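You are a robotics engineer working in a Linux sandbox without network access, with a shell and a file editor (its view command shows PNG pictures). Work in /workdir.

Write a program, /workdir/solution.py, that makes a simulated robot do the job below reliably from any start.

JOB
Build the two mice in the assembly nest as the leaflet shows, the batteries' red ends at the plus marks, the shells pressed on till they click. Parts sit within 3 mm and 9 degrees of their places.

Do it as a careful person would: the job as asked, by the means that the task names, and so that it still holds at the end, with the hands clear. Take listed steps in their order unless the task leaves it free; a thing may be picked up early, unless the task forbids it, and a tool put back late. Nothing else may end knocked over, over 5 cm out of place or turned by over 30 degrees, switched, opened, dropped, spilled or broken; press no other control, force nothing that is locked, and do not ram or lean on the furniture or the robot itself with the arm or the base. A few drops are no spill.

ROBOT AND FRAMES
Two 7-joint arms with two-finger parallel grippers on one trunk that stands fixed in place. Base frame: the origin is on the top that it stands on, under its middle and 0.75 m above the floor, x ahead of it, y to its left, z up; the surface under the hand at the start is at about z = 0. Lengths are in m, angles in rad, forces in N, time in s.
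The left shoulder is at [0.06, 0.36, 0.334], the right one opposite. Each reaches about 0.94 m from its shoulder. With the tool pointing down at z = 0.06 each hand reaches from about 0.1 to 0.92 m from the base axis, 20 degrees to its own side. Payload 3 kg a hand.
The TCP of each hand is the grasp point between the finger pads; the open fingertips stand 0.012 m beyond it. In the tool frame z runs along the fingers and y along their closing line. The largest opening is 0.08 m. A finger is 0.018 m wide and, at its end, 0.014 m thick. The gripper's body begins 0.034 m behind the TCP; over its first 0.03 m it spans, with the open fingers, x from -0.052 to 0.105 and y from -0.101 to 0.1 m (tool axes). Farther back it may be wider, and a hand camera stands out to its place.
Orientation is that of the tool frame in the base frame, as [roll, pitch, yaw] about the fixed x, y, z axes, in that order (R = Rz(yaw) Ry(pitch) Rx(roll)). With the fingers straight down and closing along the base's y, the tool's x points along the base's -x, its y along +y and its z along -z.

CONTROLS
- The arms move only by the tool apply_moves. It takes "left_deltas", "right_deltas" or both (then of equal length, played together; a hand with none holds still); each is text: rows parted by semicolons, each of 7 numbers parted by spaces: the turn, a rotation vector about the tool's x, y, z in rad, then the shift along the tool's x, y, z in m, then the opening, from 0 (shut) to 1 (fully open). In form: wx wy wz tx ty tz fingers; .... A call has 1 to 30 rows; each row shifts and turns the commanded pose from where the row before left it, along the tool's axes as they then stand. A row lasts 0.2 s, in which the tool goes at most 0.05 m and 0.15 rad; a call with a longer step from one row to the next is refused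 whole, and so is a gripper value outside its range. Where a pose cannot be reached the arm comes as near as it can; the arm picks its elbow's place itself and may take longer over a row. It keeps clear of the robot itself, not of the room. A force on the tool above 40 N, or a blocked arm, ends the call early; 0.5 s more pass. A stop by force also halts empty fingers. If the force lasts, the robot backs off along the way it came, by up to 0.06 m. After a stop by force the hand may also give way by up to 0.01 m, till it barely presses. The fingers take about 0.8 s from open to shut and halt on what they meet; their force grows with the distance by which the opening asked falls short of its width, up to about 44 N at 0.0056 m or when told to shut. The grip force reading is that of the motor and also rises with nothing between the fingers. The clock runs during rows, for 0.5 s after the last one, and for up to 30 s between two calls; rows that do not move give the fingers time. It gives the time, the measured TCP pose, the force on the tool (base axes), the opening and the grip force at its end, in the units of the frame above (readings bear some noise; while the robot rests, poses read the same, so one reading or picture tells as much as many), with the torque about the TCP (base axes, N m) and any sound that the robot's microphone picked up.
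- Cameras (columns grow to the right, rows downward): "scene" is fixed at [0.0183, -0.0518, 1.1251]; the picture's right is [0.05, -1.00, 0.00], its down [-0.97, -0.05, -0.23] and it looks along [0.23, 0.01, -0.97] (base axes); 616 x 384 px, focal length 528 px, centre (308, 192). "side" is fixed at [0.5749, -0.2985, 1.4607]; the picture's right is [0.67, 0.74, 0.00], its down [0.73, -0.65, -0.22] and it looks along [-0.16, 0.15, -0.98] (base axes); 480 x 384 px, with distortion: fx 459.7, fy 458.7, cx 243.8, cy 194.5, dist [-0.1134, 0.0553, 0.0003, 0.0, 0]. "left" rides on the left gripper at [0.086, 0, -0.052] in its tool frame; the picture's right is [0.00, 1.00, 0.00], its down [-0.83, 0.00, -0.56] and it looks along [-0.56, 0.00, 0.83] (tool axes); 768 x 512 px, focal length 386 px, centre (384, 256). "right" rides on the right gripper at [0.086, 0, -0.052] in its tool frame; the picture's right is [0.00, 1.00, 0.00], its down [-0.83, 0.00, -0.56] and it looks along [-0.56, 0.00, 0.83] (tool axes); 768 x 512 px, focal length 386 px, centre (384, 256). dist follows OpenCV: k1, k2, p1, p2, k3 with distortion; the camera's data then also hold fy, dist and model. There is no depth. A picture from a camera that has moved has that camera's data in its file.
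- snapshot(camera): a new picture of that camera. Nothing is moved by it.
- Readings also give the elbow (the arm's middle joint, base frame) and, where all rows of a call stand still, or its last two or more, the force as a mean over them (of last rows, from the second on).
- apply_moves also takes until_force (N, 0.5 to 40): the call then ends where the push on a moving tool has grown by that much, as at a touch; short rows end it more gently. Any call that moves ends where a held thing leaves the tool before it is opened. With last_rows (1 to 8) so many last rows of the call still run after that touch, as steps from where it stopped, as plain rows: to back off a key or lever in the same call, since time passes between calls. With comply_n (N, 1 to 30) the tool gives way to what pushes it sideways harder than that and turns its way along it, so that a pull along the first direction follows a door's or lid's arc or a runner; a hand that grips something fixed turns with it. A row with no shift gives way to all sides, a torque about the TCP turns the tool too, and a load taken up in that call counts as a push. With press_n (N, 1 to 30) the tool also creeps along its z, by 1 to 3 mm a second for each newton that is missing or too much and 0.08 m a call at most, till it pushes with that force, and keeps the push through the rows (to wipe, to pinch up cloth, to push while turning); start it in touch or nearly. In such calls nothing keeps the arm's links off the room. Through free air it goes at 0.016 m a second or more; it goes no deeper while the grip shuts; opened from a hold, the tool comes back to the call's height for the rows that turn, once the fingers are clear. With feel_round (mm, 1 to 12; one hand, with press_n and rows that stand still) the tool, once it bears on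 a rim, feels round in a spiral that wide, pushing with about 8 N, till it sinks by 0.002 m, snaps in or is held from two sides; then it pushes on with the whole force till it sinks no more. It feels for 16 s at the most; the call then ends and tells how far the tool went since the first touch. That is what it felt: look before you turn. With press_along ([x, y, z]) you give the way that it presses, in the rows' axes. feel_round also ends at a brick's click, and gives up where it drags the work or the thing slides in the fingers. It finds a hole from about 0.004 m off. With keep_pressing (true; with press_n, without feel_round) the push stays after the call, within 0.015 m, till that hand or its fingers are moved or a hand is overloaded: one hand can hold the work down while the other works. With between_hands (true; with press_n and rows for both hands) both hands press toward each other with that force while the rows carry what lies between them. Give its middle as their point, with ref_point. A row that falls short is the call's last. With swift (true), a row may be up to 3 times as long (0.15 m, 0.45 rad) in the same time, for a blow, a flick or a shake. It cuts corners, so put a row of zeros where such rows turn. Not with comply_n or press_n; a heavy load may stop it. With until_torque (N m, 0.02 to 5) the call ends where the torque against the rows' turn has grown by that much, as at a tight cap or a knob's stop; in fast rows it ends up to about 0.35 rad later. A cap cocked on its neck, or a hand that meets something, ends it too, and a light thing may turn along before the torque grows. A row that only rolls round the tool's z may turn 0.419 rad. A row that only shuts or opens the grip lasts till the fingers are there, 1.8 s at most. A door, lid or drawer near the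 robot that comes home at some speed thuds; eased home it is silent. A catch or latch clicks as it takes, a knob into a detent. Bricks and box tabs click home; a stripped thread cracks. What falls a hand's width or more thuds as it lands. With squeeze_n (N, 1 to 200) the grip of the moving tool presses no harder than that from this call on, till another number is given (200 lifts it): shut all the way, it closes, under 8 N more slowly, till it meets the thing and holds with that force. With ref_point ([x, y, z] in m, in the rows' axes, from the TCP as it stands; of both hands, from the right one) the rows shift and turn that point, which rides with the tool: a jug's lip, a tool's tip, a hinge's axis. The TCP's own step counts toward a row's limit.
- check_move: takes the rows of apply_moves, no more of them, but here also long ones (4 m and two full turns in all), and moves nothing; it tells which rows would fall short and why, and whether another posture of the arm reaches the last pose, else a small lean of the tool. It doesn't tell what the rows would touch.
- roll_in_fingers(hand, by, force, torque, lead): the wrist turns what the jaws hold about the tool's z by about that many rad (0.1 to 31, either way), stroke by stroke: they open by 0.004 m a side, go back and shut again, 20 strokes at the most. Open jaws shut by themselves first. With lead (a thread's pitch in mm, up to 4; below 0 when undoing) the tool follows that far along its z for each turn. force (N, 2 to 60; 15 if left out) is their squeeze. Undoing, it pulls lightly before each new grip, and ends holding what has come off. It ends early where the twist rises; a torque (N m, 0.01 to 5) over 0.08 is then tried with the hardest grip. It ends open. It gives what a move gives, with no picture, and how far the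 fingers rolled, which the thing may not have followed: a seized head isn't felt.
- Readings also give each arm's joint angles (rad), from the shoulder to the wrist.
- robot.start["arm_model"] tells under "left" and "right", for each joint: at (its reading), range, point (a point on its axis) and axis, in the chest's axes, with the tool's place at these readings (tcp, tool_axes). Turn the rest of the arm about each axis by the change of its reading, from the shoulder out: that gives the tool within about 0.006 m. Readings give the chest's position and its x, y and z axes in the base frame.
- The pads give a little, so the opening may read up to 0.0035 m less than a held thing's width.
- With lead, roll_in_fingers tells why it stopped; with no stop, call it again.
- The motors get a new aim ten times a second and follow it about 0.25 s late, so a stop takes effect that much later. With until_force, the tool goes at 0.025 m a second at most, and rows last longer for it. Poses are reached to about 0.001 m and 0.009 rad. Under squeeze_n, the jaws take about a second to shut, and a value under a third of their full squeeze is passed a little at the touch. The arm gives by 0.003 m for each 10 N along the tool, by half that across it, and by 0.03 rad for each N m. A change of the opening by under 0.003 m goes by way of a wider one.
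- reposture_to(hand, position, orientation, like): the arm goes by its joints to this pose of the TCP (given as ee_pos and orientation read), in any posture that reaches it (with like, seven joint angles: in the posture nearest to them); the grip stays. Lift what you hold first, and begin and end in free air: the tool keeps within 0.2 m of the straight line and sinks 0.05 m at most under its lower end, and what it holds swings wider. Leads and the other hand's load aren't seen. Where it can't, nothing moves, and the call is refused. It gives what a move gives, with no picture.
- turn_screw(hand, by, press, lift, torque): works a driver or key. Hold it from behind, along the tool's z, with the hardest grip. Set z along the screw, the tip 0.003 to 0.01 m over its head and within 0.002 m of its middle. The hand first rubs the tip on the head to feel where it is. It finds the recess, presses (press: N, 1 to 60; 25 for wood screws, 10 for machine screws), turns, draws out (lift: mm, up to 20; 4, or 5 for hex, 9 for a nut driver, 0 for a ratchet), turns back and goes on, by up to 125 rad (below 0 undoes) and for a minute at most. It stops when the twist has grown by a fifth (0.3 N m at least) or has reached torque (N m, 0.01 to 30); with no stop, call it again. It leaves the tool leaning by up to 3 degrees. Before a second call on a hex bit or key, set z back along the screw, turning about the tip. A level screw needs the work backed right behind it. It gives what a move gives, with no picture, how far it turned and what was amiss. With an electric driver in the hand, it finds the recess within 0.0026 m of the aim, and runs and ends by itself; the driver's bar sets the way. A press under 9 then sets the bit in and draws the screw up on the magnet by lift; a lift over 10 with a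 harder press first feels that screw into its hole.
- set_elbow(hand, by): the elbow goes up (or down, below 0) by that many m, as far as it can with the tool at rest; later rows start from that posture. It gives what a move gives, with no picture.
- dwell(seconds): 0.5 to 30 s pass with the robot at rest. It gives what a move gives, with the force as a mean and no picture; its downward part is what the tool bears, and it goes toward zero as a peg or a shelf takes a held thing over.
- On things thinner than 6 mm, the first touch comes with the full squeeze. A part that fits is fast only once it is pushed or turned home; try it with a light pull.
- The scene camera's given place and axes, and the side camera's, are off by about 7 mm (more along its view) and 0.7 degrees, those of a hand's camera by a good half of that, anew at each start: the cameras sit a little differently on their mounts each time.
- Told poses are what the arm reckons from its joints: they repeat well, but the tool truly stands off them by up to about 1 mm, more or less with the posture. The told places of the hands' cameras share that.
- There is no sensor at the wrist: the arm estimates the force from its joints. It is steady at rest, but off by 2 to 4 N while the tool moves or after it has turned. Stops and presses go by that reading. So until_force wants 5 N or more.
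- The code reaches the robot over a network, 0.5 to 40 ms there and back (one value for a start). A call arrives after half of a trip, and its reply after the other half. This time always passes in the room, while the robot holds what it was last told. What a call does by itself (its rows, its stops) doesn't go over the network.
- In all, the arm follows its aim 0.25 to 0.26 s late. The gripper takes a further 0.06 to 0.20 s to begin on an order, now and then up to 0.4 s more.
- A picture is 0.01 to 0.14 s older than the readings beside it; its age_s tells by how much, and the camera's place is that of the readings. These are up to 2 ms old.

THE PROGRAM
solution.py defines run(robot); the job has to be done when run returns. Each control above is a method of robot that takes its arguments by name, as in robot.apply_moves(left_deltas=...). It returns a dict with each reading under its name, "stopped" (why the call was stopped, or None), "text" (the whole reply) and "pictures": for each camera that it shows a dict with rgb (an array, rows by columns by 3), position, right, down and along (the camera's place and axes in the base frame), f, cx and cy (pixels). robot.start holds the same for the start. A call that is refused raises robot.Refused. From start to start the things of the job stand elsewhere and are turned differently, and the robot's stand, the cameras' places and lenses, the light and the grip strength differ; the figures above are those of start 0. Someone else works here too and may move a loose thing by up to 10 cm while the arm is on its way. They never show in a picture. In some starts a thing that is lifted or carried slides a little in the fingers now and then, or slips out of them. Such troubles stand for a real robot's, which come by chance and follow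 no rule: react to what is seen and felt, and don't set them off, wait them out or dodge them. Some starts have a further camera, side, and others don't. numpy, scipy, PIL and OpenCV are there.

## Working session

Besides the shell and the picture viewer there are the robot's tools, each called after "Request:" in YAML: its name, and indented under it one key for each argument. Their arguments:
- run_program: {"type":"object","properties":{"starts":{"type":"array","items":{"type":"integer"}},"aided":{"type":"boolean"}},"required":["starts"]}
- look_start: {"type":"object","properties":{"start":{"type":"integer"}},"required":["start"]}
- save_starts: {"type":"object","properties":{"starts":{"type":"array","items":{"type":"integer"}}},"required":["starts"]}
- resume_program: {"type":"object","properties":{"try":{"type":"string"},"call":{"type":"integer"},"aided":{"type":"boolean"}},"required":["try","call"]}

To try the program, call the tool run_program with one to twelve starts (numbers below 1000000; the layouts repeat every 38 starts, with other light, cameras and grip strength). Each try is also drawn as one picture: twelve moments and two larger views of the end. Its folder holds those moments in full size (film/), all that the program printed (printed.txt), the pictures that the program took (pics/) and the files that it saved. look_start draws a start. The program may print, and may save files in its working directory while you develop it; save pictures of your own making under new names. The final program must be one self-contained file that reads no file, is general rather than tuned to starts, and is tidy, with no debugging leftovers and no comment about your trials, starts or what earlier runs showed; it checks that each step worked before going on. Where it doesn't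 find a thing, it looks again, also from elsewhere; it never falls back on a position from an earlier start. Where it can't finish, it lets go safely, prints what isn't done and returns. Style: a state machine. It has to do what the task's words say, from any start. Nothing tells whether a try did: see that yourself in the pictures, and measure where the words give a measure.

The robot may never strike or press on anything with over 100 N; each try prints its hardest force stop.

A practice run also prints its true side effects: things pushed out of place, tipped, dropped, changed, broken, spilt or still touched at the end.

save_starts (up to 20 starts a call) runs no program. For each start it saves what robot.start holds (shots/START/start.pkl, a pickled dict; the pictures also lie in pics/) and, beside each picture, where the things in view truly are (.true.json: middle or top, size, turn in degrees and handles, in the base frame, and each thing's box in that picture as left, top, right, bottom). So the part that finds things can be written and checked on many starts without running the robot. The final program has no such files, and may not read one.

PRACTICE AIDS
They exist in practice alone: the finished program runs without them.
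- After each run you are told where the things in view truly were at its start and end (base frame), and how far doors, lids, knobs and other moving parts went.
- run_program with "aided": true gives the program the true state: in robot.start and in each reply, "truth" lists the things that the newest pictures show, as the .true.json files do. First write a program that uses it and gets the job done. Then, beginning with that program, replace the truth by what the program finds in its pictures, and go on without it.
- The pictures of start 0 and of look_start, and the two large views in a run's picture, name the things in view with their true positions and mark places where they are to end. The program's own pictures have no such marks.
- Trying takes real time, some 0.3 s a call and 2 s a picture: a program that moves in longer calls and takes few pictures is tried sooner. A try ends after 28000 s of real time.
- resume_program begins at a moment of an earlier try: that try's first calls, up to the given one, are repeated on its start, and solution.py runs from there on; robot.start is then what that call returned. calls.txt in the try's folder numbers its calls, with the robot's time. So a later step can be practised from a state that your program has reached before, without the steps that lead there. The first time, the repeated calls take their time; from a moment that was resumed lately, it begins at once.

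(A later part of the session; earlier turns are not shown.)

```bash
cd /workdir; cat solution.py; ls dev dev/src runs | head -120; wc -l dev/src/*
```

```text
import sys; sys.path.insert(0,'/workdir/dev')
from trace_run import run
dev:
__pycache__
bench.py
both.sh
build.py
built.py
calls.py
common.py
dbg.py
ed.py
ex.py
he.py
he4.pkl
kin0.py
lab.py
m1.py
m2.py
m3.py
m4.py
m5.py
mods.py
off.py
ortho.py
rv.py
shapefit.py
src
src_bak1
src_bak2
state_a.pkl
state_b.pkl
state_c.pkl
state_d.pkl
state_e.pkl
state_f.pkl
t_a.py
t_batt.py
t_cal.py
t_cal2.py
t_find.py
t_fing.py
t_leaf.py
t_plan.py
t_ref.py
t_ref2.py
t_ref3.py
t_ref4.py
t_self.py
t_self2.py
t_shove.py
t_show.py
t_stuck.py
t_sv.py
t_why.py
tr.py
trace_run.py
x_lab.py
x_probe.py
x_probe2.py
x_probe3.py
x_probe4.py

dev/src:
a_geometry.py
b_models.py
c_vision.py
d_arm.py
e_space.py
f_rig.py
g_kinds.py
h_find.py
i_plan.py
j_job.py

runs:
003_start0
004_start0
005_start14
005_start33
005_start7
006_start0
007_start0
008_start0
009_start0
010_start0
011_start0
012_start0
013_start0
014_start0
015_start1
015_start10
015_start11
015_start12
015_start2
015_start3
015_start4
015_start5
015_start6
015_start7
015_start8
015_start9
016_start13
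016_start14
016_start15
016_start16
016_start17
016_start18
016_start19
016_start20
016_start21
016_start22
016_start23
016_start24
017_start25
017_start26
017_start27
017_start28
017_start29
017_start30
017_start31
017_start32
   191 dev/src/a_geometry.py
   145 dev/src/b_models.py
   230 dev/src/c_vision.py
   129 dev/src/d_arm.py
    97 dev/src/e_space.py
   143 dev/src/f_rig.py
   168 dev/src/g_kinds.py
   241 dev/src/h_find.py
   273 dev/src/i_plan.py
   453 dev/src/j_job.py
  2070 total
```

```bash
cd /workdir/dev; cat src/j_job.py
```

```text
# ---------------------------------------------------------------- the job

SURVEY_VIEWS = {"left": ((0.36, 0.55, 0), (0.38, 0.3, 0), (0.33, 0.08, 0)),     # the camera's x, y and sideways tilt
                "right": ((0.33, -0.13, 0), (0.38, -0.34, 0), (0.38, -0.39, -28))}
NUDGES = np.array([(0, 0, 0), (0, 0, 0), (1.2, 0, 0), (-1.2, 0, 0)]) * MM     # where to aim, try by try, along the tool's axes
SWEEPS = ((0.32, (0.18, 0.47), 4), (0.22, (0.12, 0.3, 0.5), 6))     # searches of the bench: distance, x of the rows, columns
PATIENCE = 16       # setbacks in a row before giving up


class State(Enum):
    SURVEY = auto()     # find the nest, the leaflet and the parts from high up
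    CHOOSE = auto()     # decide which part comes next
    SEARCH = auto()     # look elsewhere for a part that is missing
    EXAMINE = auto()    # look closely at the part and its neighbours
    PLAN = auto()       # choose arm and grip, or something to move out of the way first
    SHOVE = auto()      # push a part out of a tight place
    GRASP = auto()
    INSPECT = auto()    # measure how the part lies in the fingers, and decide where it goes
    ALIGN = auto()      # carry it there and line it up
    LOWER = auto()      # lower it by feel, and press a shell till it clicks
    RELEASE = auto()
    PRESS = auto()      # press on a shell that hasn't clicked yet
    CHECK = auto()      # see that it sits in its place
    RECOVER = auto()    # get clear after a setback
    FINISH = auto()
    DONE = auto()


class Job:
    def __init__(self, robot):
        self.rig = Rig(robot)
        self.space = self.rig.space
        self.bench = Bench(self.space)
        self.planner = Planner(self.space, self.bench)
        self.steps = [dict(step) for step in STEPS]     # what is still to be built
        self.arm = self.rig.arms[0]                     # the arm at work
        self.part, self.colours = None, []              # the part in hand, and the mice that may take it (none: set it aside)
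        self.pick = self.put = None
        self.search_views, self.given_up = [], set()    # where to look for what is missing, and kinds that weren't found
        self.surveys = self.sweeps = self.setbacks = self.tries = self.presses = 0

    def run(self):
        state = State.SURVEY
        while state is not State.DONE:
            try:
                state = getattr(self, state.name.lower())()
            except (Setback, self.rig.robot.Refused) as trouble:
                print(f"Setback in {state.name}: {trouble}")
                self.setbacks += 1
                state = State.RECOVER if self.setbacks < PATIENCE else State.FINISH

    # ------------------------------------------------------------ looking round

    def survey(self):
        if self.surveys == 4:
            return State.FINISH
        aside = np.array([(0, 0), (-0.05, 0.06), (0.02, 0.11), (-0.03, 0.03)][self.surveys])
        self.surveys += 1
        for arm in self.rig.arms:
            self.rig.move(arm, shift(z=max(0.38 - arm.pose[2, 3], 0)) @ arm.aim, pace=0.04, rest=0)
            self.rig.jaws(arm, OPEN)
        views = []
        for arm in self.rig.arms:
            for *spot, tilt in SURVEY_VIEWS[arm.name]:
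                cameras = [shift(*spot + aside, 0.43) @ turn("x", tilt) @ turn("z", yaw) @ turn("x", 180) for yaw in (0, 180)]
                views.append(self.view_from([arm], cameras, 0, park=bool(views)))
        self.bench.scan(views, list(self.bench.things))
        if not (self.bench.of(NEST) and self.bench.of(LEAFLET)):
            print("The nest or the leaflet isn't found; looking again.")
            return State.SURVEY
        self.space.lay_out(self.bench.nest, *self.bench.of(LEAFLET))
        view = self.look_at(self.bench.nest.centre, 0.24)
        self.refit(self.bench.nest, view, (4, 4, 0.7, 0.2, 0.2, 0.5), (12, 4, 2))
        self.refresh(view, self.bench.nest.centre, 0.15)
        return State.CHOOSE

    def view_from(self, arms, cameras, costs, park=True):
        """A view from the handiest of these camera poses."""
        ways = [(cost + 0.3 * (arm is not self.arm), joints, pose, arm) for arm in arms
                for cost, joints, pose in self.rig.ways_to(arm, np.array(cameras) @ inverse(arm.mount), costs)[:1]]
        if not ways:
            raise Setback("no arm can look there")
        _, joints, pose, arm = min(ways, key=lambda way: way[0] + self.planner.spoilt[way[3]])
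        self.use(arm, park)
        self.planner.spoilt[arm] += 1
        self.rig.swing(arm, joints, pose)
        self.planner.spoilt[arm] -= 1
        return self.rig.look(arm)

    def look_at(self, point, distance):
        options = list(itertools.product((1, 1.25, 1.6), range(0, 360, 30), (0, -17, -34, -46, 17)))
        cameras = [shift(*point[:2]) @ turn("z", yaw) @ turn("x", tilt) @ shift(z=distance * further) @ turn("x", 180)
                   for further, yaw, tilt in options]
        return self.view_from(self.rig.arms, cameras, [4 * (further - 1) + abs(tilt) / 40 for further, _, tilt in options])

    def use(self, arm, park=True):
        if park:
            self.rig.park(self.space.other(arm))
        self.arm = arm

    def refit(self, thing, view, slack, reaches, also=()):
        others = scene_of(self.bench.around(thing.centre, thing.mesh.radius, thing) + list(also))
        thing.pose, thing.score = fit(thing.mesh, thing.pose, [view], others, slack, reaches)

    def refresh(self, view, point, reach, stale=()):
        """Find afresh the loose things that a view shows round a point, and any that are missing."""
        hidden = view.covered(view.fingers)
        stale = list(stale)
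        for thing in self.bench.parts + self.bench.of(HOLDER):
            column, row = np.clip(view.project(thing.points), 0, np.array(hidden.shape[::-1]) - 1).astype(int).T
            if hidden[row, column].mean() < 0.1 and np.linalg.norm(thing.centre - point) < reach:
                stale.append(thing)
        found = self.bench.scan([view], set(stale), (point[:2] - reach, point[:2] + reach))
        for thing in set(stale):
            if self.bench.missing()[thing.kind] and not any(coincides(thing, [other]) for other in found if other.kind is thing.kind):
                self.miss(thing.kind, thing.centre)
        return found

    def miss(self, kind, point):
        """Note that a part is gone from where it was, so that the search begins there."""
        self.bench.upset.add(kind)
        self.search_views[:0] = [(point * (1, 1, 0), distance) for distance in (0.2, 0.3)]

    def search(self):
        if not self.search_views:
            if self.sweeps == len(SWEEPS):
                self.given_up.update(self.bench.missing())
                return State.CHOOSE
            distance, rows, columns = SWEEPS[self.sweeps]
            points = [np.array([x, self.bench.nest.centre[1] + y, 0]) for x in rows for y in np.linspace(-0.42, 0.42, columns)]
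            points.sort(key=lambda point: np.linalg.norm(point - self.arm.pose[:3, 3]))
            self.search_views = [(point, distance) for point in points]
            self.sweeps += 1
            self.bench.upset.update(self.bench.missing())
            self.bench.ghosts.clear()
        point, distance = self.search_views.pop(0)
        self.refresh(self.look_at(point, distance), point, 0.85 * distance)
        return State.CHOOSE

    # ------------------------------------------------------------ deciding

    def choose(self):
        if not self.steps:
            return State.FINISH
        self.rig.jaws(self.arm, OPEN)
        if set(self.bench.missing()) - self.given_up:
            return State.SEARCH
        step = self.steps[0]
        in_nest = [part for part in self.bench.parts if part.kind not in step.values() and lies_over(part, self.bench.nest)
                   and (part.kind is not WHEEL or WHEEL in self.bench.upset)]
        choices = [(part, []) for part in in_nest] or [(part, [colour for colour in step if step[colour] is part.kind])
                                                       for part in self.bench.of(*step.values())]
        if not choices:
            return State.FINISH
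        picks = [self.planner.fetch(*choice) for choice in choices]
        costs = [(pick.cost + 0.5 * (pick.arm is not self.arm) if pick else 100) - 200 * lies_over(part, self.bench.nest)
                 for pick, (part, _) in zip(picks, choices)]
        best = int(np.argmin(costs))
        self.part, self.colours = choices[best]
        self.arm = picks[best].arm if picks[best] else self.arm
        return State.EXAMINE

    def examine(self):
        expected, point = self.part, self.part.centre
        view = self.look_at(point, 0.19)
        for mouse in nearby(self.bench.mice.values(), point, 0):
            self.refit(mouse, view, (2, 2, 0.7, 0.3, 0.3, 1.5), (8, 4, 2))
        found = [thing for thing in self.refresh(view, point, 0.14, [expected]) if thing.kind is expected.kind]
        self.part = min(found, key=lambda thing: np.linalg.norm(thing.centre - point), default=None)
        if not self.part:
            self.bench.ghosts.append(expected)
            raise Setback(f"the {expected.kind.name} isn't where it was")
        if self.part.score < self.part.kind.plain and self.sweeps < len(SWEEPS):
            self.bench.things.remove(self.part)
            self.bench.ghosts.append(self.part)
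            self.miss(self.part.kind, point)
            raise Setback(f"what seemed to be a {expected.kind.name} doesn't look like one from close by")
        return self.judge(self.colours) or State.PLAN

    def plan(self):
        obstacle = self.planner.burden(self.part)
        self.pick = None if obstacle else self.planner.fetch(self.part, self.colours)
        if self.pick:
            return State.GRASP
        remedy = obstacle or self.planner.remedy(self.part, self.colours)
        if not remedy:
            raise Setback(f"there is no way to grip the {self.part.kind.name}")
        self.setbacks += 0.5
        if isinstance(remedy, Reach):
            self.pick = remedy
            return State.SHOVE
        self.part, self.colours = remedy, []
        return State.EXAMINE

    def shove(self):
        reach, arm, rig = self.pick, self.pick.arm, self.rig
        self.planner.spoilt[arm, round(np.arctan2(*reach.push[1::-1, 3]) / DEG) % 360] += 2
        if self.touch_down(reach, 0):
            raise Setback(f"the fingers met something beside the {self.part.kind.name}")
        start = arm.aim
        rig.slide(arm, reach.push @ start, pace=0.004, until_force=10)
        way = (arm.pose - start)[:3, 3] * (1, 1, 0)
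        self.part.pose = shift(*0.8 * way) @ self.part.pose
        self.bench.upset.add(self.part.kind)
        rig.move(arm, shift(*-0.006 * unit(way)) @ arm.aim, rest=0)
        self.lift()
        rig.jaws(arm, OPEN)
        return State.EXAMINE

    def touch_down(self, reach, beyond):
        """Bring the empty fingers down to a pose, or so far beyond it; true if they met something."""
        arm, rig = reach.arm, self.rig
        self.lift()
        self.use(arm)
        rig.jaws(arm, reach.gap)
        rig.swing(arm, reach.joints, reach.raised)
        rig.move(arm, shift(z=0.012 if beyond else 0.03) @ reach.pose, until_force=10)
        return not rig.slide(arm, shift(z=-beyond) @ reach.pose, pace=0.001 if beyond else 0.004, until_force=7)

    # ------------------------------------------------------------ picking up

    def grasp(self):
        part, pick, arm, rig = self.part, self.pick, self.pick.arm, self.rig
        self.use(arm)
        self.planner.spoilt[arm, pick.grip] += 2
        self.planner.spoilt[arm] += 0.5
        rig.jaws(arm, OPEN)
        rig.swing(arm, pick.joints, pick.raised)
        rig.move(arm, shift(z=min(0.045, pick.rise)) @ pick.pose, until_force=10)
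        before, aslant = part.pose, lean(part.pose) > 3 * DEG
        self.refit(part, rig.look(arm), (2, 2, 1.5, 3, 3, 3) if aslant else (2, 2, 0.35, 0.4, 0.4, 3), (12, 4, 2))
        part.pose = upright(part.kind, part.pose, UP)
        if part.score < 0.3 or gap(before, part.pose)[0] > 0.006:
            part.pose = before
            self.planner.spoilt[arm, pick.grip] -= 1.5
            raise Setback(f"the {part.kind.name} doesn't show where it lay")
        pose = gripping(part, pick.grip)
        arm.opening = min(pick.grip.span + pick.gap, OPEN)
        rig.move(arm, shift(z=0.028) @ pose, rest=4, until_force=10)
        rig.slide(arm, pose, pace=0.004, until_force=7)
        if arm.pose[2, 3] > pose[2, 3] + 0.002:
            raise Setback(f"the fingers met something {(arm.pose[2, 3] - pose[2, 3]) / MM:.0f} mm above the {part.kind.name}")
        rig.jaws(arm, 0, part.kind.squeeze)
        if not pick.grip.width - 0.004 < arm.width < pick.grip.span + 0.002:
            width = arm.width
            rig.jaws(arm, pick.grip.span + pick.gap)
            raise Setback(f"the fingers shut to {width / MM:.1f} mm on the {part.kind.name}")
        square = arm.width < (pick.grip.width + pick.grip.span) / 2
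        nominal = pick.grip.held if square else inverse(pick.grip.tool)
        arm.grip = pose_of(step_of(inverse(arm.pose) @ part.pose @ pick.grip.tool) * (1, 0, 1, 0, 1, 0)) @ nominal
        arm.load, self.tries, self.presses = part, 0, 0
        self.bench.things.remove(part)
        self.planner.spoilt[arm, pick.grip] -= 1.5
        self.planner.spoilt[arm] -= 0.5
        rig.move(arm, shift(z=pick.rise) @ pose)
        return State.INSPECT

    def measure_grip(self, view):
        """Fit the held part; gives how far it has shifted in the fingers."""
        arm, part = self.arm, self.part
        if arm.width < 0.002:
            raise Setback(f"the {part.kind.name} has left the fingers")
        home = part.pose = arm.pose @ arm.grip
        others, axes = scene_of(self.bench.around(part.centre, 0.15)), arm.pose[:3, :3]
        pose, score = fit(part.mesh, home, [view], others, (1, 0.4, 0.5, 1, 1.5, 1.2), (4, 2, 2), axes)
        for slip, swing in ((0, 0), (0.004, 0), (0, 12), (0, -12)):
            seed = arm.pose @ about(0.6 * TIP * UP, turn("y", swing)) @ shift(z=slip) @ arm.grip
            wide = fit(part.mesh, seed, [view], others, (1, 0.5, 3, 2, 8, 3), (14, 4, 2), axes, home)
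            pose, score = wide if wide[1] > score + 0.06 else (pose, score)
        part.pose, part.score = pose, score
        arm.grip = upright(part.kind, inverse(arm.pose) @ pose, -UP)
        return np.linalg.norm(part.points - apply(home, part.mesh.points), axis=1).max() if not part.kind.round \
            else np.linalg.norm(part.centre - apply(home, part.mesh.centre))

    def inspect(self):
        self.measure_grip(self.rig.look(self.arm))
        doubtful = self.part.score < 0.3 or self.tries >= len(NUDGES)
        self.put = self.planner.destination(self.arm, self.pick.grip, [] if doubtful else self.colours)
        if not self.put:
            raise Setback(f"there is no way to put the {self.part.kind.name} down")
        return State.ALIGN

    # ------------------------------------------------------------ putting down

    def goal(self):
        """The tool's pose that brings the held part to its place."""
        return self.put.target @ inverse(self.arm.grip)

    def align(self):
        arm, put, rig = self.arm, self.put, self.rig
        self.planner.spoilt[arm, put.colour] += 1
        rig.swing(arm, put.joints, put.raised)
        self.planner.spoilt[arm, put.colour] -= 1
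        rig.move(arm, shift(z=self.part.kind.hover) @ self.goal(), until_force=10)
        view = rig.look(arm)
        if self.measure_grip(view) > 0.003:
            raise Setback(f"the {self.part.kind.name} has shifted in the fingers")
        if put.host:
            self.refit(put.host, view, (1.5, 1.5, 0.6, 0.3, 0.3, 1), (8, 4, 2), [self.part])
        return State.LOWER

    def lower(self):
        arm, put, kind, rig = self.arm, self.put, self.part.kind, self.rig
        goal = shift(z=put.drop) @ self.goal()
        aim = goal @ shift(*NUDGES[self.tries % len(NUDGES)])
        self.tries += 1
        rig.sounds.clear()
        near = 0.01 - put.drop / 2
        if rig.slide(arm, shift(z=kind.hover - put.drop) @ aim, shift(z=near) @ aim, pace=0.005, until_force=8):
            aim = shift(*0.7 * (arm.aim - arm.pose)[:2, 3]) @ aim
            rig.slide(arm, shift(z=near) @ aim, shift(z=-0.003) @ aim, pace=0.001, rest=0, until_force=6)
        clicks = kind.clicks and put.colour

        def height():
            return arm.pose[2, 3] - goal[2, 3]

        if clicks and height() < 0.0045 and not self.heard_click():
            rig.slide(arm, shift(z=-0.015) @ arm.pose, pace=0.001, rest=0, until_force=22)
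        elif not clicks and height() > 0.0015:
            rig.slide(arm, shift(z=-height() - 0.004) @ arm.pose, pace=0.001, rest=0, until_force=9)
        if arm.width < 0.002:
            raise Setback(f"the {kind.name} has left the fingers")
        if height() > (0.002 if put.host and not clicks else 0.0045) and self.tries < 2 * len(NUDGES) and not self.heard_click():
            raise Setback(f"the {kind.name} stopped {height() / MM:.1f} mm short")
        return State.RELEASE

    def heard_click(self):
        return self.part.kind.clicks and any(word in str(self.rig.sounds) for word in ("snap", "click"))

    def let_go(self, gap):
        arm = self.arm
        self.part.pose = arm.pose @ arm.grip
        self.bench.things.append(self.part)
        arm.load = None
        self.rig.jaws(arm, arm.width + gap)

    def release(self):
        arm, put, part = self.arm, self.put, self.part
        self.let_go(put.gap)
        part.pose = put.target
        self.rig.move(arm, shift(z=0.01) @ arm.aim, pace=0.004, rest=0)
        if put.colour:
            return State.CHECK
        if lean(part.pose) > 3 * DEG:
            self.bench.upset.add(part.kind)
        self.planner.spoilt[part.kind] += 3
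        self.setbacks += 0.5
        self.lift()
        return State.CHOOSE

    def press(self):
        arm, rig = self.put.arm, self.rig
        self.presses += 1
        rig.sounds.clear()
        self.touch_down(self.put, 0.008)
        for force in (20, 30):
            if not self.heard_click():
                rig.slide(arm, shift(z=-0.02) @ arm.pose, pace=0.001, rest=0, until_force=force)
        rig.move(arm, shift(z=0.005) @ arm.pose, rest=0)
        return State.CHECK

    def check(self):
        arm, put, part = self.arm, self.put, self.part
        self.rig.move(arm, shift(z=0.025) @ arm.aim)
        self.rig.jaws(arm, OPEN)
        view = self.rig.look(arm)
        self.refit(put.host, view, (1.5, 1.5, 0.6, 0.3, 0.3, 1), (8, 4, 2))
        part.pose = put.target
        if not self.heard_click():
            self.refit(part, view, (2, 2, 1.5, 2, 2, 3), (10, 4, 2))
        state = (self.heard_click() or part.score > 0.3) and self.judge([put.colour])
        if not state:
            self.bench.upset.add(part.kind)
            raise Setback(f"the {part.kind.name} doesn't seem to sit in its place")
        self.lift()
        return state

    def judge(self, colours):
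        """What follows if the part lies at its place in one of these mice: the next part, or pressing it home."""
        part, middle = self.part, shift(*self.part.mesh.centre)
        for colour, twin in itertools.product(colours, part.kind.twins):
            host = self.bench.mice.get(colour, self.bench.nest)
            distance, angle = gap(host.pose @ part.kind.seat @ twin @ middle, upright(part.kind, part.pose, UP) @ middle)
            if part.kind.clicks and not self.heard_click():
                self.put = self.planner.pressing(part, colour) if distance < 0.006 and angle < 9 * DEG and self.presses < 2 else None
                return self.put and State.PRESS
            if distance < 0.0025 and angle < 6 * DEG:
                self.count_in(colour)
                return State.CHOOSE
        return None

    def count_in(self, colour):
        part, bench = self.part, self.bench
        bench.things.remove(part)
        bench.built.append(part)
        if colour in bench.mice:
            bench.mice[colour].mesh = bench.mice[colour].mesh.joined(part.mesh, part.kind.seat)
        else:
            bench.mice[colour] = replace(part)
        del self.steps[0][colour]
        self.steps = [step for step in self.steps if step]
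        self.planner.spoilt.clear()
        self.rig.sounds.clear()
        self.search_views, self.setbacks, self.sweeps, self.presses = [], 0, 0, 0
        print(f"The {colour} mouse has its {part.kind.name}.")

    # ------------------------------------------------------------ setbacks and the end

    def lift(self):
        """Rise straight up till the fingers and their load are above all that lies on the bench."""
        arm = self.arm
        lowest = min(arm.pose[2, 3] - TIP, apply(arm.pose @ arm.grip, arm.load.mesh.points)[:, 2].min() if arm.load else np.inf)
        if lowest < CARRY - 0.003:
            self.rig.move(arm, shift(z=CARRY - lowest + arm.pose[2, 3] - arm.aim[2, 3]) @ arm.aim)

    def recover(self):
        arm = self.arm
        if arm.load and arm.width < 0.002:
            self.miss(arm.load.kind, (arm.before + arm.pose)[:3, 3] / 2)
            self.bench.ghosts.clear()
            arm.load = None
            arm.opening = arm.width
        self.lift()
        if arm.load:
            return State.INSPECT
        return State.CHOOSE if self.bench.of(NEST) and self.bench.of(LEAFLET) else State.SURVEY

    def finish(self):
        arm = self.arm
        try:
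            if arm.load:
                self.lift()
                self.put = self.planner.standing(arm, arm.load, arm.grip, arm.width)
                if self.put:
                    self.rig.swing(arm, self.put.joints, self.put.raised)
        except (Setback, self.rig.robot.Refused) as trouble:
            print(f"Setback while putting the {self.part.kind.name} away: {trouble}")
        try:
            if arm.load:
                self.rig.slide(arm, shift(z=TIP - arm.pose[2, 3]) @ arm.pose, pace=0.004, until_force=6)
                self.let_go(0.008)
            self.lift()
            self.rig.park(arm)
            self.rig.park(self.space.other(arm))
        except (Setback, self.rig.robot.Refused) as trouble:
            print(f"Setback while withdrawing: {trouble}")
        undone = [f"the {colour} mouse's {kind.name}" for step in self.steps for colour, kind in step.items()]
        print("Not built in: " + ", ".join(undone) if undone else "Both mice are built.")
        return State.DONE


def run(robot):
    Job(robot).run()
```

```bash
cd /workdir/dev; cat src/f_rig.py src/g_kinds.py
```

```text
# ---------------------------------------------------------------- the robot's controls

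class Setback(Exception):
    """Something didn't go as planned."""


class Rig:
    """The robot, with its readings kept in the arms."""

    def __init__(self, robot):
        self.robot = robot
        start = robot.start
        chest = shift(*start["chest position"])
        chest[:3, :3] = np.transpose(start["chest axes"])
        self.arms = [Arm(name, start["arm_model"][name], chest) for name in ("left", "right")]
        self.space = Space(self.arms)
        self.sounds = []
        self.read(start)
        for arm in self.arms:
            arm.aim = arm.pose
            arm.mount = inverse(arm.pose) @ camera_pose(start["pictures"][arm.name])

    def read(self, reply):
        for arm in self.arms:
            arm.before, arm.pose = arm.pose, shift(*reply[arm.name + "_ee_pos"])
            arm.pose[:3, :3] = Rotation.from_euler("xyz", reply[arm.name + "_orientation"]).as_matrix()
            arm.joints = np.array(reply[arm.name + "_joint angles"])
            arm.width, arm.force = reply[arm.name + "_width"], np.array(reply[arm.name + "_force"])
        self.stop = reply.get("stopped")
        self.sounds += [reply["heard"]] if reply.get("heard") else []
        return not self.stop

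    def play(self, arm, way, **options):
        """Aim at these poses, one a row; true if nothing stopped the arm."""
        for first in range(0, len(way), 30):
            poses = [arm.aim] + way[first:first + 30]
            steps = [step_of(inverse(a) @ b) for a, b in zip(poses, poses[1:])]
            rows = [" ".join(f"{value:.7f}" for value in (*step[3:], *step[:3], arm.opening / OPEN)) for step in steps]
            if not self.read(self.robot.apply_moves(**{arm.name + "_deltas": "; ".join(rows)}, **options)):
                on_line = "on the row's line" in self.stop
                arm.aim = nearest_on(poses, arm.pose) if on_line else arm.pose
                return False
            arm.aim = arm.pose if "press_n" in options else poses[-1]
            distance, angle = gap(arm.aim, arm.pose)
            if distance > 0.015 or angle > 5 * DEG:
                self.stop, arm.aim = "it fell short", arm.pose
                return False
        return True

    def slide(self, arm, *poses, pace=0.02, rest=2, **options):
        """Go straight through these poses, at a pace in m a row."""
        way = []
        for here, pose in zip((arm.aim, *poses), poses):
            whole = step_of(inverse(here) @ pose)
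            count = int(max(np.linalg.norm(whole[:3]) / pace, np.linalg.norm(whole[3:]) / 0.12)) + 1
            way += [here @ pose_of(whole * (k + 1) / count) for k in range(count)]
        return self.play(arm, way + way[-1:] * rest, **options)

    def move(self, arm, pose, **options):
        """A straight move that nothing should stop."""
        if not self.slide(arm, pose, **options):
            raise Setback(f"the {arm.name} arm was stopped: {self.stop}")

    def jaws(self, arm, opening, squeeze=200):
        arm.opening = float(np.clip(opening, 0, OPEN))
        if abs(arm.width - arm.opening) > 0.001:
            self.play(arm, [arm.aim] * 3, squeeze_n=squeeze)

    def swing(self, arm, joints, pose=None):
        """Go by the joints to a posture, along a clear way and in hops too short to stray from it."""
        way = self.space.route(arm, joints)
        if way is None:
            raise Setback(f"the {arm.name} arm has no clear way")
        hops = []
        for here, corner in zip([arm.joints, *way], way):
            count = int(np.abs((corner - here) * JOINT_WEIGHTS).max() / 0.7) + 1
            hops += list(np.linspace(here, corner, count + 1)[1:])
        for hop in hops:
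            aim = pose if pose is not None and hop is hops[-1] else arm.tool(hop)
            angles = Rotation.from_matrix(aim[:3, :3]).as_euler("xyz")
            try:
                arrived = self.read(self.robot.reposture_to(hand=arm.name, position=aim[:3, 3].tolist(),
                                                            orientation=angles.tolist(), like=hop.tolist()))
                arm.aim = aim if arrived else arm.pose
            except self.robot.Refused:      # rows may go nearer to the other arm
                arrived = self.slide(arm, *arm.tool(np.linspace(arm.joints, hop, 8)[1:-1]), aim, pace=0.03)
            if not arrived:
                raise Setback(f"the {arm.name} arm was stopped: {self.stop}")
            if arm.load and arm.width < 0.002:
                raise Setback(f"the {arm.load.kind.name} has left the fingers")

    def ways_to(self, arm, poses, costs):
        """The cost, joint angles and pose of the free postures that reach any of the poses, best first."""
        joints, strain = arm.postures(np.array(poses))
        which, kind = np.nonzero(np.isfinite(strain))
        joints = joints[which, kind]
        room = self.space.travel_room(arm, joints, self.space.other(arm).rest)
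        cost = (strain + np.reshape(costs, (-1, 1)))[which, kind] + 40 * (MARGIN - room) + 0.15 * np.abs(joints - arm.joints) @ JOINT_WEIGHTS
        return [(cost[k], joints[k], poses[which[k]]) for k in np.argsort(cost) if room[k] > 0.003]

    def park(self, arm):
        if np.abs(arm.joints - arm.rest).max() > 0.2:
            self.swing(arm, arm.rest)

    def picture(self, arm):
        picture = self.robot.snapshot(camera=arm.name)["pictures"][arm.name]
        rgb = picture["rgb"].astype(np.float32)
        if arm.tint is None:
            arm.tint = unit(np.median(rgb[200:].reshape(-1, 3), axis=0)) * 3 ** 0.5
        rgb /= (arm.tint * np.median(rgb[200::4, ::4])).astype(np.float32)
        return rgb, (picture["f"], picture["cx"], picture["cy"])

    def look(self, arm):
        rgb, lens = self.picture(arm)
        if not arm.sighted:
            self.sight(arm, rgb, lens)
        return View(rgb, lens, arm.pose @ arm.mount, [(fingers_mesh(round(arm.width / MM, 1)), arm.pose)])

    @staticmethod
    def sight(arm, rgb, lens):
        """Correct the camera's place on the hand from where it sees the open fingers."""
        views, mesh, slack = [View(rgb, lens, DOWN @ arm.mount, [])], fingers_mesh(round(arm.width / MM)), (4, 4, 4, 0.4, 0.4, 0.4)
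        fits = []
        for offset in sorted(itertools.product((0, -0.006, 0.006), repeat=3), key=np.linalg.norm):
            seed = DOWN @ arm.mount @ shift(*offset) @ inverse(arm.mount)
            fits.append(fit(mesh, seed, views, [], slack, (24, 8, 3), home=DOWN))
            if sum(score > 0.5 for _, score in fits) == 2:
                break
        pose, score = fit(mesh, max(fits, key=lambda found: found[1])[0], views, [], slack, (3, 2, 2), home=DOWN)
        if score > 0.45:
            arm.mount, arm.sighted = inverse(pose) @ DOWN @ arm.mount, True


def camera_pose(picture):
    pose = shift(*picture["position"])
    pose[:3, :3] = Rotation.from_matrix(np.transpose([picture[key] for key in ("right", "down", "along")])).as_matrix()
    return pose


def nearest_on(way, pose):
    """The pose along a way that lies nearest to a given one."""
    along = [a @ pose_of(share * step_of(inverse(a) @ b)) for a, b in zip(way, way[1:]) for share in np.linspace(0, 1, 21)]
    return min(along, key=lambda other: np.linalg.norm(other[:3, 3] - pose[:3, 3]))
# ---------------------------------------------------------------- kinds of things, their grips and their seats

SURE = 0.1      # grips that cost less are the ones to seat a part from


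@dataclass(eq=False)
class Grip:
    tool: np.ndarray        # the tool's pose in the part's frame
    skew: np.ndarray        # the part of that by which the pads stand askew; the shutting fingers may turn it away
    width: float            # the part's width between the pads, square and askew
    span: float
    cost: float             # 0 for the surest grip

    @property
    def held(self):
        """The part's pose in the tool's frame, once it lies square between the pads."""
        return self.skew @ inverse(self.tool)


def both_ways(*angles):
    return (0, *(side * angle for angle in angles for side in (-1, 1)))


def pinch(x, tips, width, cost=0.0, y=0.0, yaw=0.0, length=17, tilts=(0,), twists=(0,), rolls=(0,)):
    """Grips from above on a piece of this width and length at (x, y), with the fingers' lowest point at the height tips (mm).

    The hand stands either way round; it is tilted about its closing line, twisted about the vertical and rolled sideways.
    """
    grips = []
    for way, tilt, twist, roll in itertools.product((0, 180), tilts, twists, rolls):
        square = turn("z", yaw) @ turn("y", tilt) @ turn("z", way) @ DOWN
        if square[2, 0] < -0.7:     # the camera would hang lower than the fingers
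            continue
        edge = apply(square, np.c_[PAD_EDGE[:, 0], np.zeros(len(PAD_EDGE)), PAD_EDGE[:, 1]])
        spot = np.average(edge, axis=0, weights=np.exp(-edge[:, 2] / 3))
        lift = tips - edge[:, 2].min() + (width / 2 + 12) * np.sin(abs(roll) * DEG)
        square = shift(*np.array([x - spot[0], y - spot[1], lift]) * MM) @ square
        tool = about(np.array([x, y, tips + 3]) * MM, turn("z", yaw + twist) @ turn("x", roll) @ turn("z", -yaw)) @ square
        span = (width + length * np.sin(abs(twist) * DEG)) / np.cos(twist * DEG) + 6 * np.sin(abs(roll) * DEG)
        extra = 0.3 * bool(tilt) + abs(tilt) / 40 + bool(twist) + abs(twist) / 20 + abs(roll) / 8
        grips.append(Grip(tool, inverse(square) @ tool, width * MM, span * MM, cost + extra))
    return grips


def turned_grips(grips, motion, cost=0.0):
    return [replace(grip, tool=motion @ grip.tool, cost=grip.cost + cost) for grip in grips]


TILTS = both_ways(16, 32, 42, 50)


def base_grips():
    grips = pinch(-5, 1.2, 57.4, tilts=TILTS) + pinch(8, 1.2, 57.1, 0.4) + pinch(-18, 1.2, 57.5, 0.6, tilts=TILTS)
    return grips + pinch(-35, 9.5, 18.4, 2, tilts=TILTS) + pinch(-35, 9.5, 10.9, 2, yaw=90, tilts=TILTS)


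def board_grips():
    grips = pinch(7.95, 9.8, 14.6, length=10, tilts=both_ways(12, 25, 38), twists=both_ways(20))
    grips += pinch(7.95, 7.8, 14.6, rolls=(-13, 13), tilts=both_ways(20))
    return grips + pinch(7.95, 5.5, 10, 1, yaw=90) + pinch(7.95, 9.8, 10, 1.2, yaw=90, length=14.6, tilts=TILTS, twists=both_ways(20))


def wheel_grips():
    grips = pinch(0, 3.6, 6.8)
    for (tilt, tips), side in itertools.product(((15, 4.9), (30, 5.7), (45, 5.9)), (-1, 1)):
        grips += turned_grips(pinch(0, tips, 6.8), turn("y", side * tilt), tilt / 40)
    for tilt in (-70, -55, -35, 35, 55, 70):
        grips += turned_grips(pinch(0, -3, 21.4, yaw=90), turn("x", tilt), 2)
    return grips


def battery_grips():
    grips = pinch(0, -2.2, 10, yaw=90) + pinch(0, -3.4, 10, 0.2, yaw=90, tilts=TILTS, twists=both_ways(20, 40))
    grips += pinch(0, -3.4, 43.7, 1.5, length=4, tilts=TILTS) + pinch(0, -0.8, 43.7, 1.8, length=4, tilts=TILTS)
    for side in (-1, 1):
        leaning = side * np.array([33, 51])
        grips += pinch(side * 6, -3.6, 43.7, 2.5, length=4, tilts=leaning, twists=both_ways(15))
        grips += pinch(0, -3.4, 10, 1.5, y=side * 14, yaw=90, tilts=TILTS, twists=both_ways(30))
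        grips += pinch(0, -3.6, 10, 2, y=side * 20, yaw=90, tilts=leaning, twists=both_ways(20, 35, 48))
    return grips


def receiver_grips():
    grips = pinch(0, 9.5, 15.6, length=7.5, tilts=TILTS, twists=both_ways(20))
    grips += pinch(0, 11, 7.5, 0.8, yaw=90, length=15.6, tilts=TILTS, twists=both_ways(25))
    for side, (axis, width, yaw) in itertools.product((-90, 90), (("y", 15.6, 0), ("x", 7.5, 90))):
        lying = about(14.8 * MM * UP, turn(axis, side))
        grips += turned_grips(pinch(0, 12, width, yaw=yaw, tilts=both_ways(25)), lying, 1)
        raising = turned_grips(pinch(0, 12, width, yaw=yaw, tilts=(-50, -46, 46, 50)), shift(z=3.5 * MM) @ lying)
        grips += [replace(grip, cost=SURE / 2) for grip in raising if lean(grip.tool) > 90 * DEG]
    return grips


def shell_grips(end, near):
    grips = pinch(end * near, 1.5, 57.3, tilts=TILTS, rolls=both_ways(7)) + pinch(end * 19, 1.5, 56.6, 1, tilts=TILTS)
    grips += pinch(end * near, 9.2, 57.3, 1.2, tilts=TILTS) + pinch(end * 13, 1.5, 57.3, 1, tilts=TILTS, twists=(-15, 15), length=8)
    over = about(np.array([end * near, 0, 3.5]) * MM, turn("y", end * 164))
    return grips + turned_grips(pinch(end * near, -3, 57.3, tilts=both_ways(20, 36, 42, 55)), over, 1)


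@functools.cache
def fingertip_poses():
    """The tool in all its slants, with its shut fingertips just above the origin."""
    return np.array([grip.tool for yaw in range(0, 180, 15) for grip in pinch(0, 2, 0, yaw=yaw, tilts=TILTS, rolls=both_ways(12, 24))])


FLAT = ("y", 0)
TOPPLES = [(axis, side * angle) for axis, angle in (("x", 12), ("y", 25), ("y", 50)) for side in (-1, 1)]  # let go at such a slant, a part falls flat
EITHER_WAY = (shift(), turn("z", 180))


@dataclass(eq=False)
class Kind:
    name: str
    mesh: Mesh
    count: int = 1
    yaws: range = range(0, 360, 15)         # the headings to try when looking for it
    seeds: int = 4                          # how many likely places to try
    least: float = 0.6                      # the least score at which it is worth a closer look
    plain: float = 1.0                      # the score that it should reach from close by
    rests: tuple = (FLAT,)                  # the turns that give its ways of lying
    falls: tuple = ()                       # further ways of lying after a fall
    perches: bool = False                   # it may well lie aslant on other things
    round: bool = False                     # a turn about its y makes no difference
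    grips: tuple = ()
    seat: np.ndarray = None                 # its place in the mouse (a base's: in its half of the nest)
    twins: tuple = (shift(),)               # turns that make no difference there
    hover: float = 0.015                    # how far above its seat it is lined up
    drop: float = 0.0                       # how far above its seat the fingers must stop
    squeeze: float = 200
    clicks: bool = False

    def rest_at(self, pose):
        """The way of lying that is nearest to a pose."""
        return max(self.rests + self.falls, key=lambda rest: max(turn(*rest)[2, :3] @ (pose @ twin)[2, :3] for twin in self.twins))


NEST = Kind("nest", nest_mesh(), yaws=range(-20, 21, 5), seeds=2)
LEAFLET = Kind("leaflet", leaflet_mesh())
HOLDER = Kind("holder", holder_mesh(), 2, range(-90, 90, 8))
CRADLE = shift(z=0.0258)    # a wheel's place in a holder

BOARD = Kind("circuit board", board_mesh(), 2, plain=0.9, perches=True, grips=board_grips(), seat=shift(0.0192, 0, 0.0105), squeeze=25)
WHEEL = Kind("wheel", wheel_mesh(), 2, range(0, 360, 30), plain=0.9, falls=(("x", 55),), round=True, grips=wheel_grips(),
             seat=shift(0.02715, 0, 0.0251), twins=EITHER_WAY, squeeze=25)
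BATTERY = Kind("battery", battery_mesh(), 2, plain=1.15, perches=True, round=True, grips=battery_grips(),
               seat=shift(-0.016, 0, 0.0132), hover=0.02, drop=0.0053, squeeze=25)
RECEIVER = Kind("receiver", receiver_mesh(), 2, range(0, 360, 20), 7, 0.9, 1.15, (FLAT, ("y", 90)), (("x", 90),),
                grips=receiver_grips(), seat=shift(-0.035, 0, 0.008), twins=EITHER_WAY, hover=0.013)

COLOURS = {"white": 0.055, "blue": -0.055}      # each mouse's half of the nest
BASES = {colour: Kind(f"{colour} base", base_mesh(colour), grips=base_grips(), seat=shift(y=y, z=0.0198), hover=0.022)
         for colour, y in COLOURS.items()}
SHELLS, COVERS = ({colour: Kind(f"{colour} {name}", shell_mesh(colour, end), plain=1.25, falls=(("y", end * 164),),
                                grips=shell_grips(end, near), seat=shift(z=0.0068), hover=0.035, clicks=True) for colour in COLOURS}
                  for name, end, near in (("button shell", 1, 11.5), ("battery cover", -1, 9.5)))

# The leaflet's steps, each with the kind of part for either mouse.
STEPS = [BASES, *(dict.fromkeys(COLOURS, kind) for kind in (BOARD, WHEEL, BATTERY, RECEIVER)), SHELLS, COVERS]

# Things are looked for in this order, so that the plainer ones are blanked out for the rest.
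SEARCH_ORDER = [[NEST], [LEAFLET], [HOLDER], [BOARD], [*BASES.values(), *SHELLS.values(), *COVERS.values()],
                [WHEEL], [BATTERY], [RECEIVER]]


def upright(kind, pose, up):
    """A pose with a round part turned about its axle so that its z points as far up as it can."""
    return pose @ turn("y", np.arctan2(pose[:3, 0] @ up, pose[:3, 2] @ up) / DEG) if kind.round else pose
```

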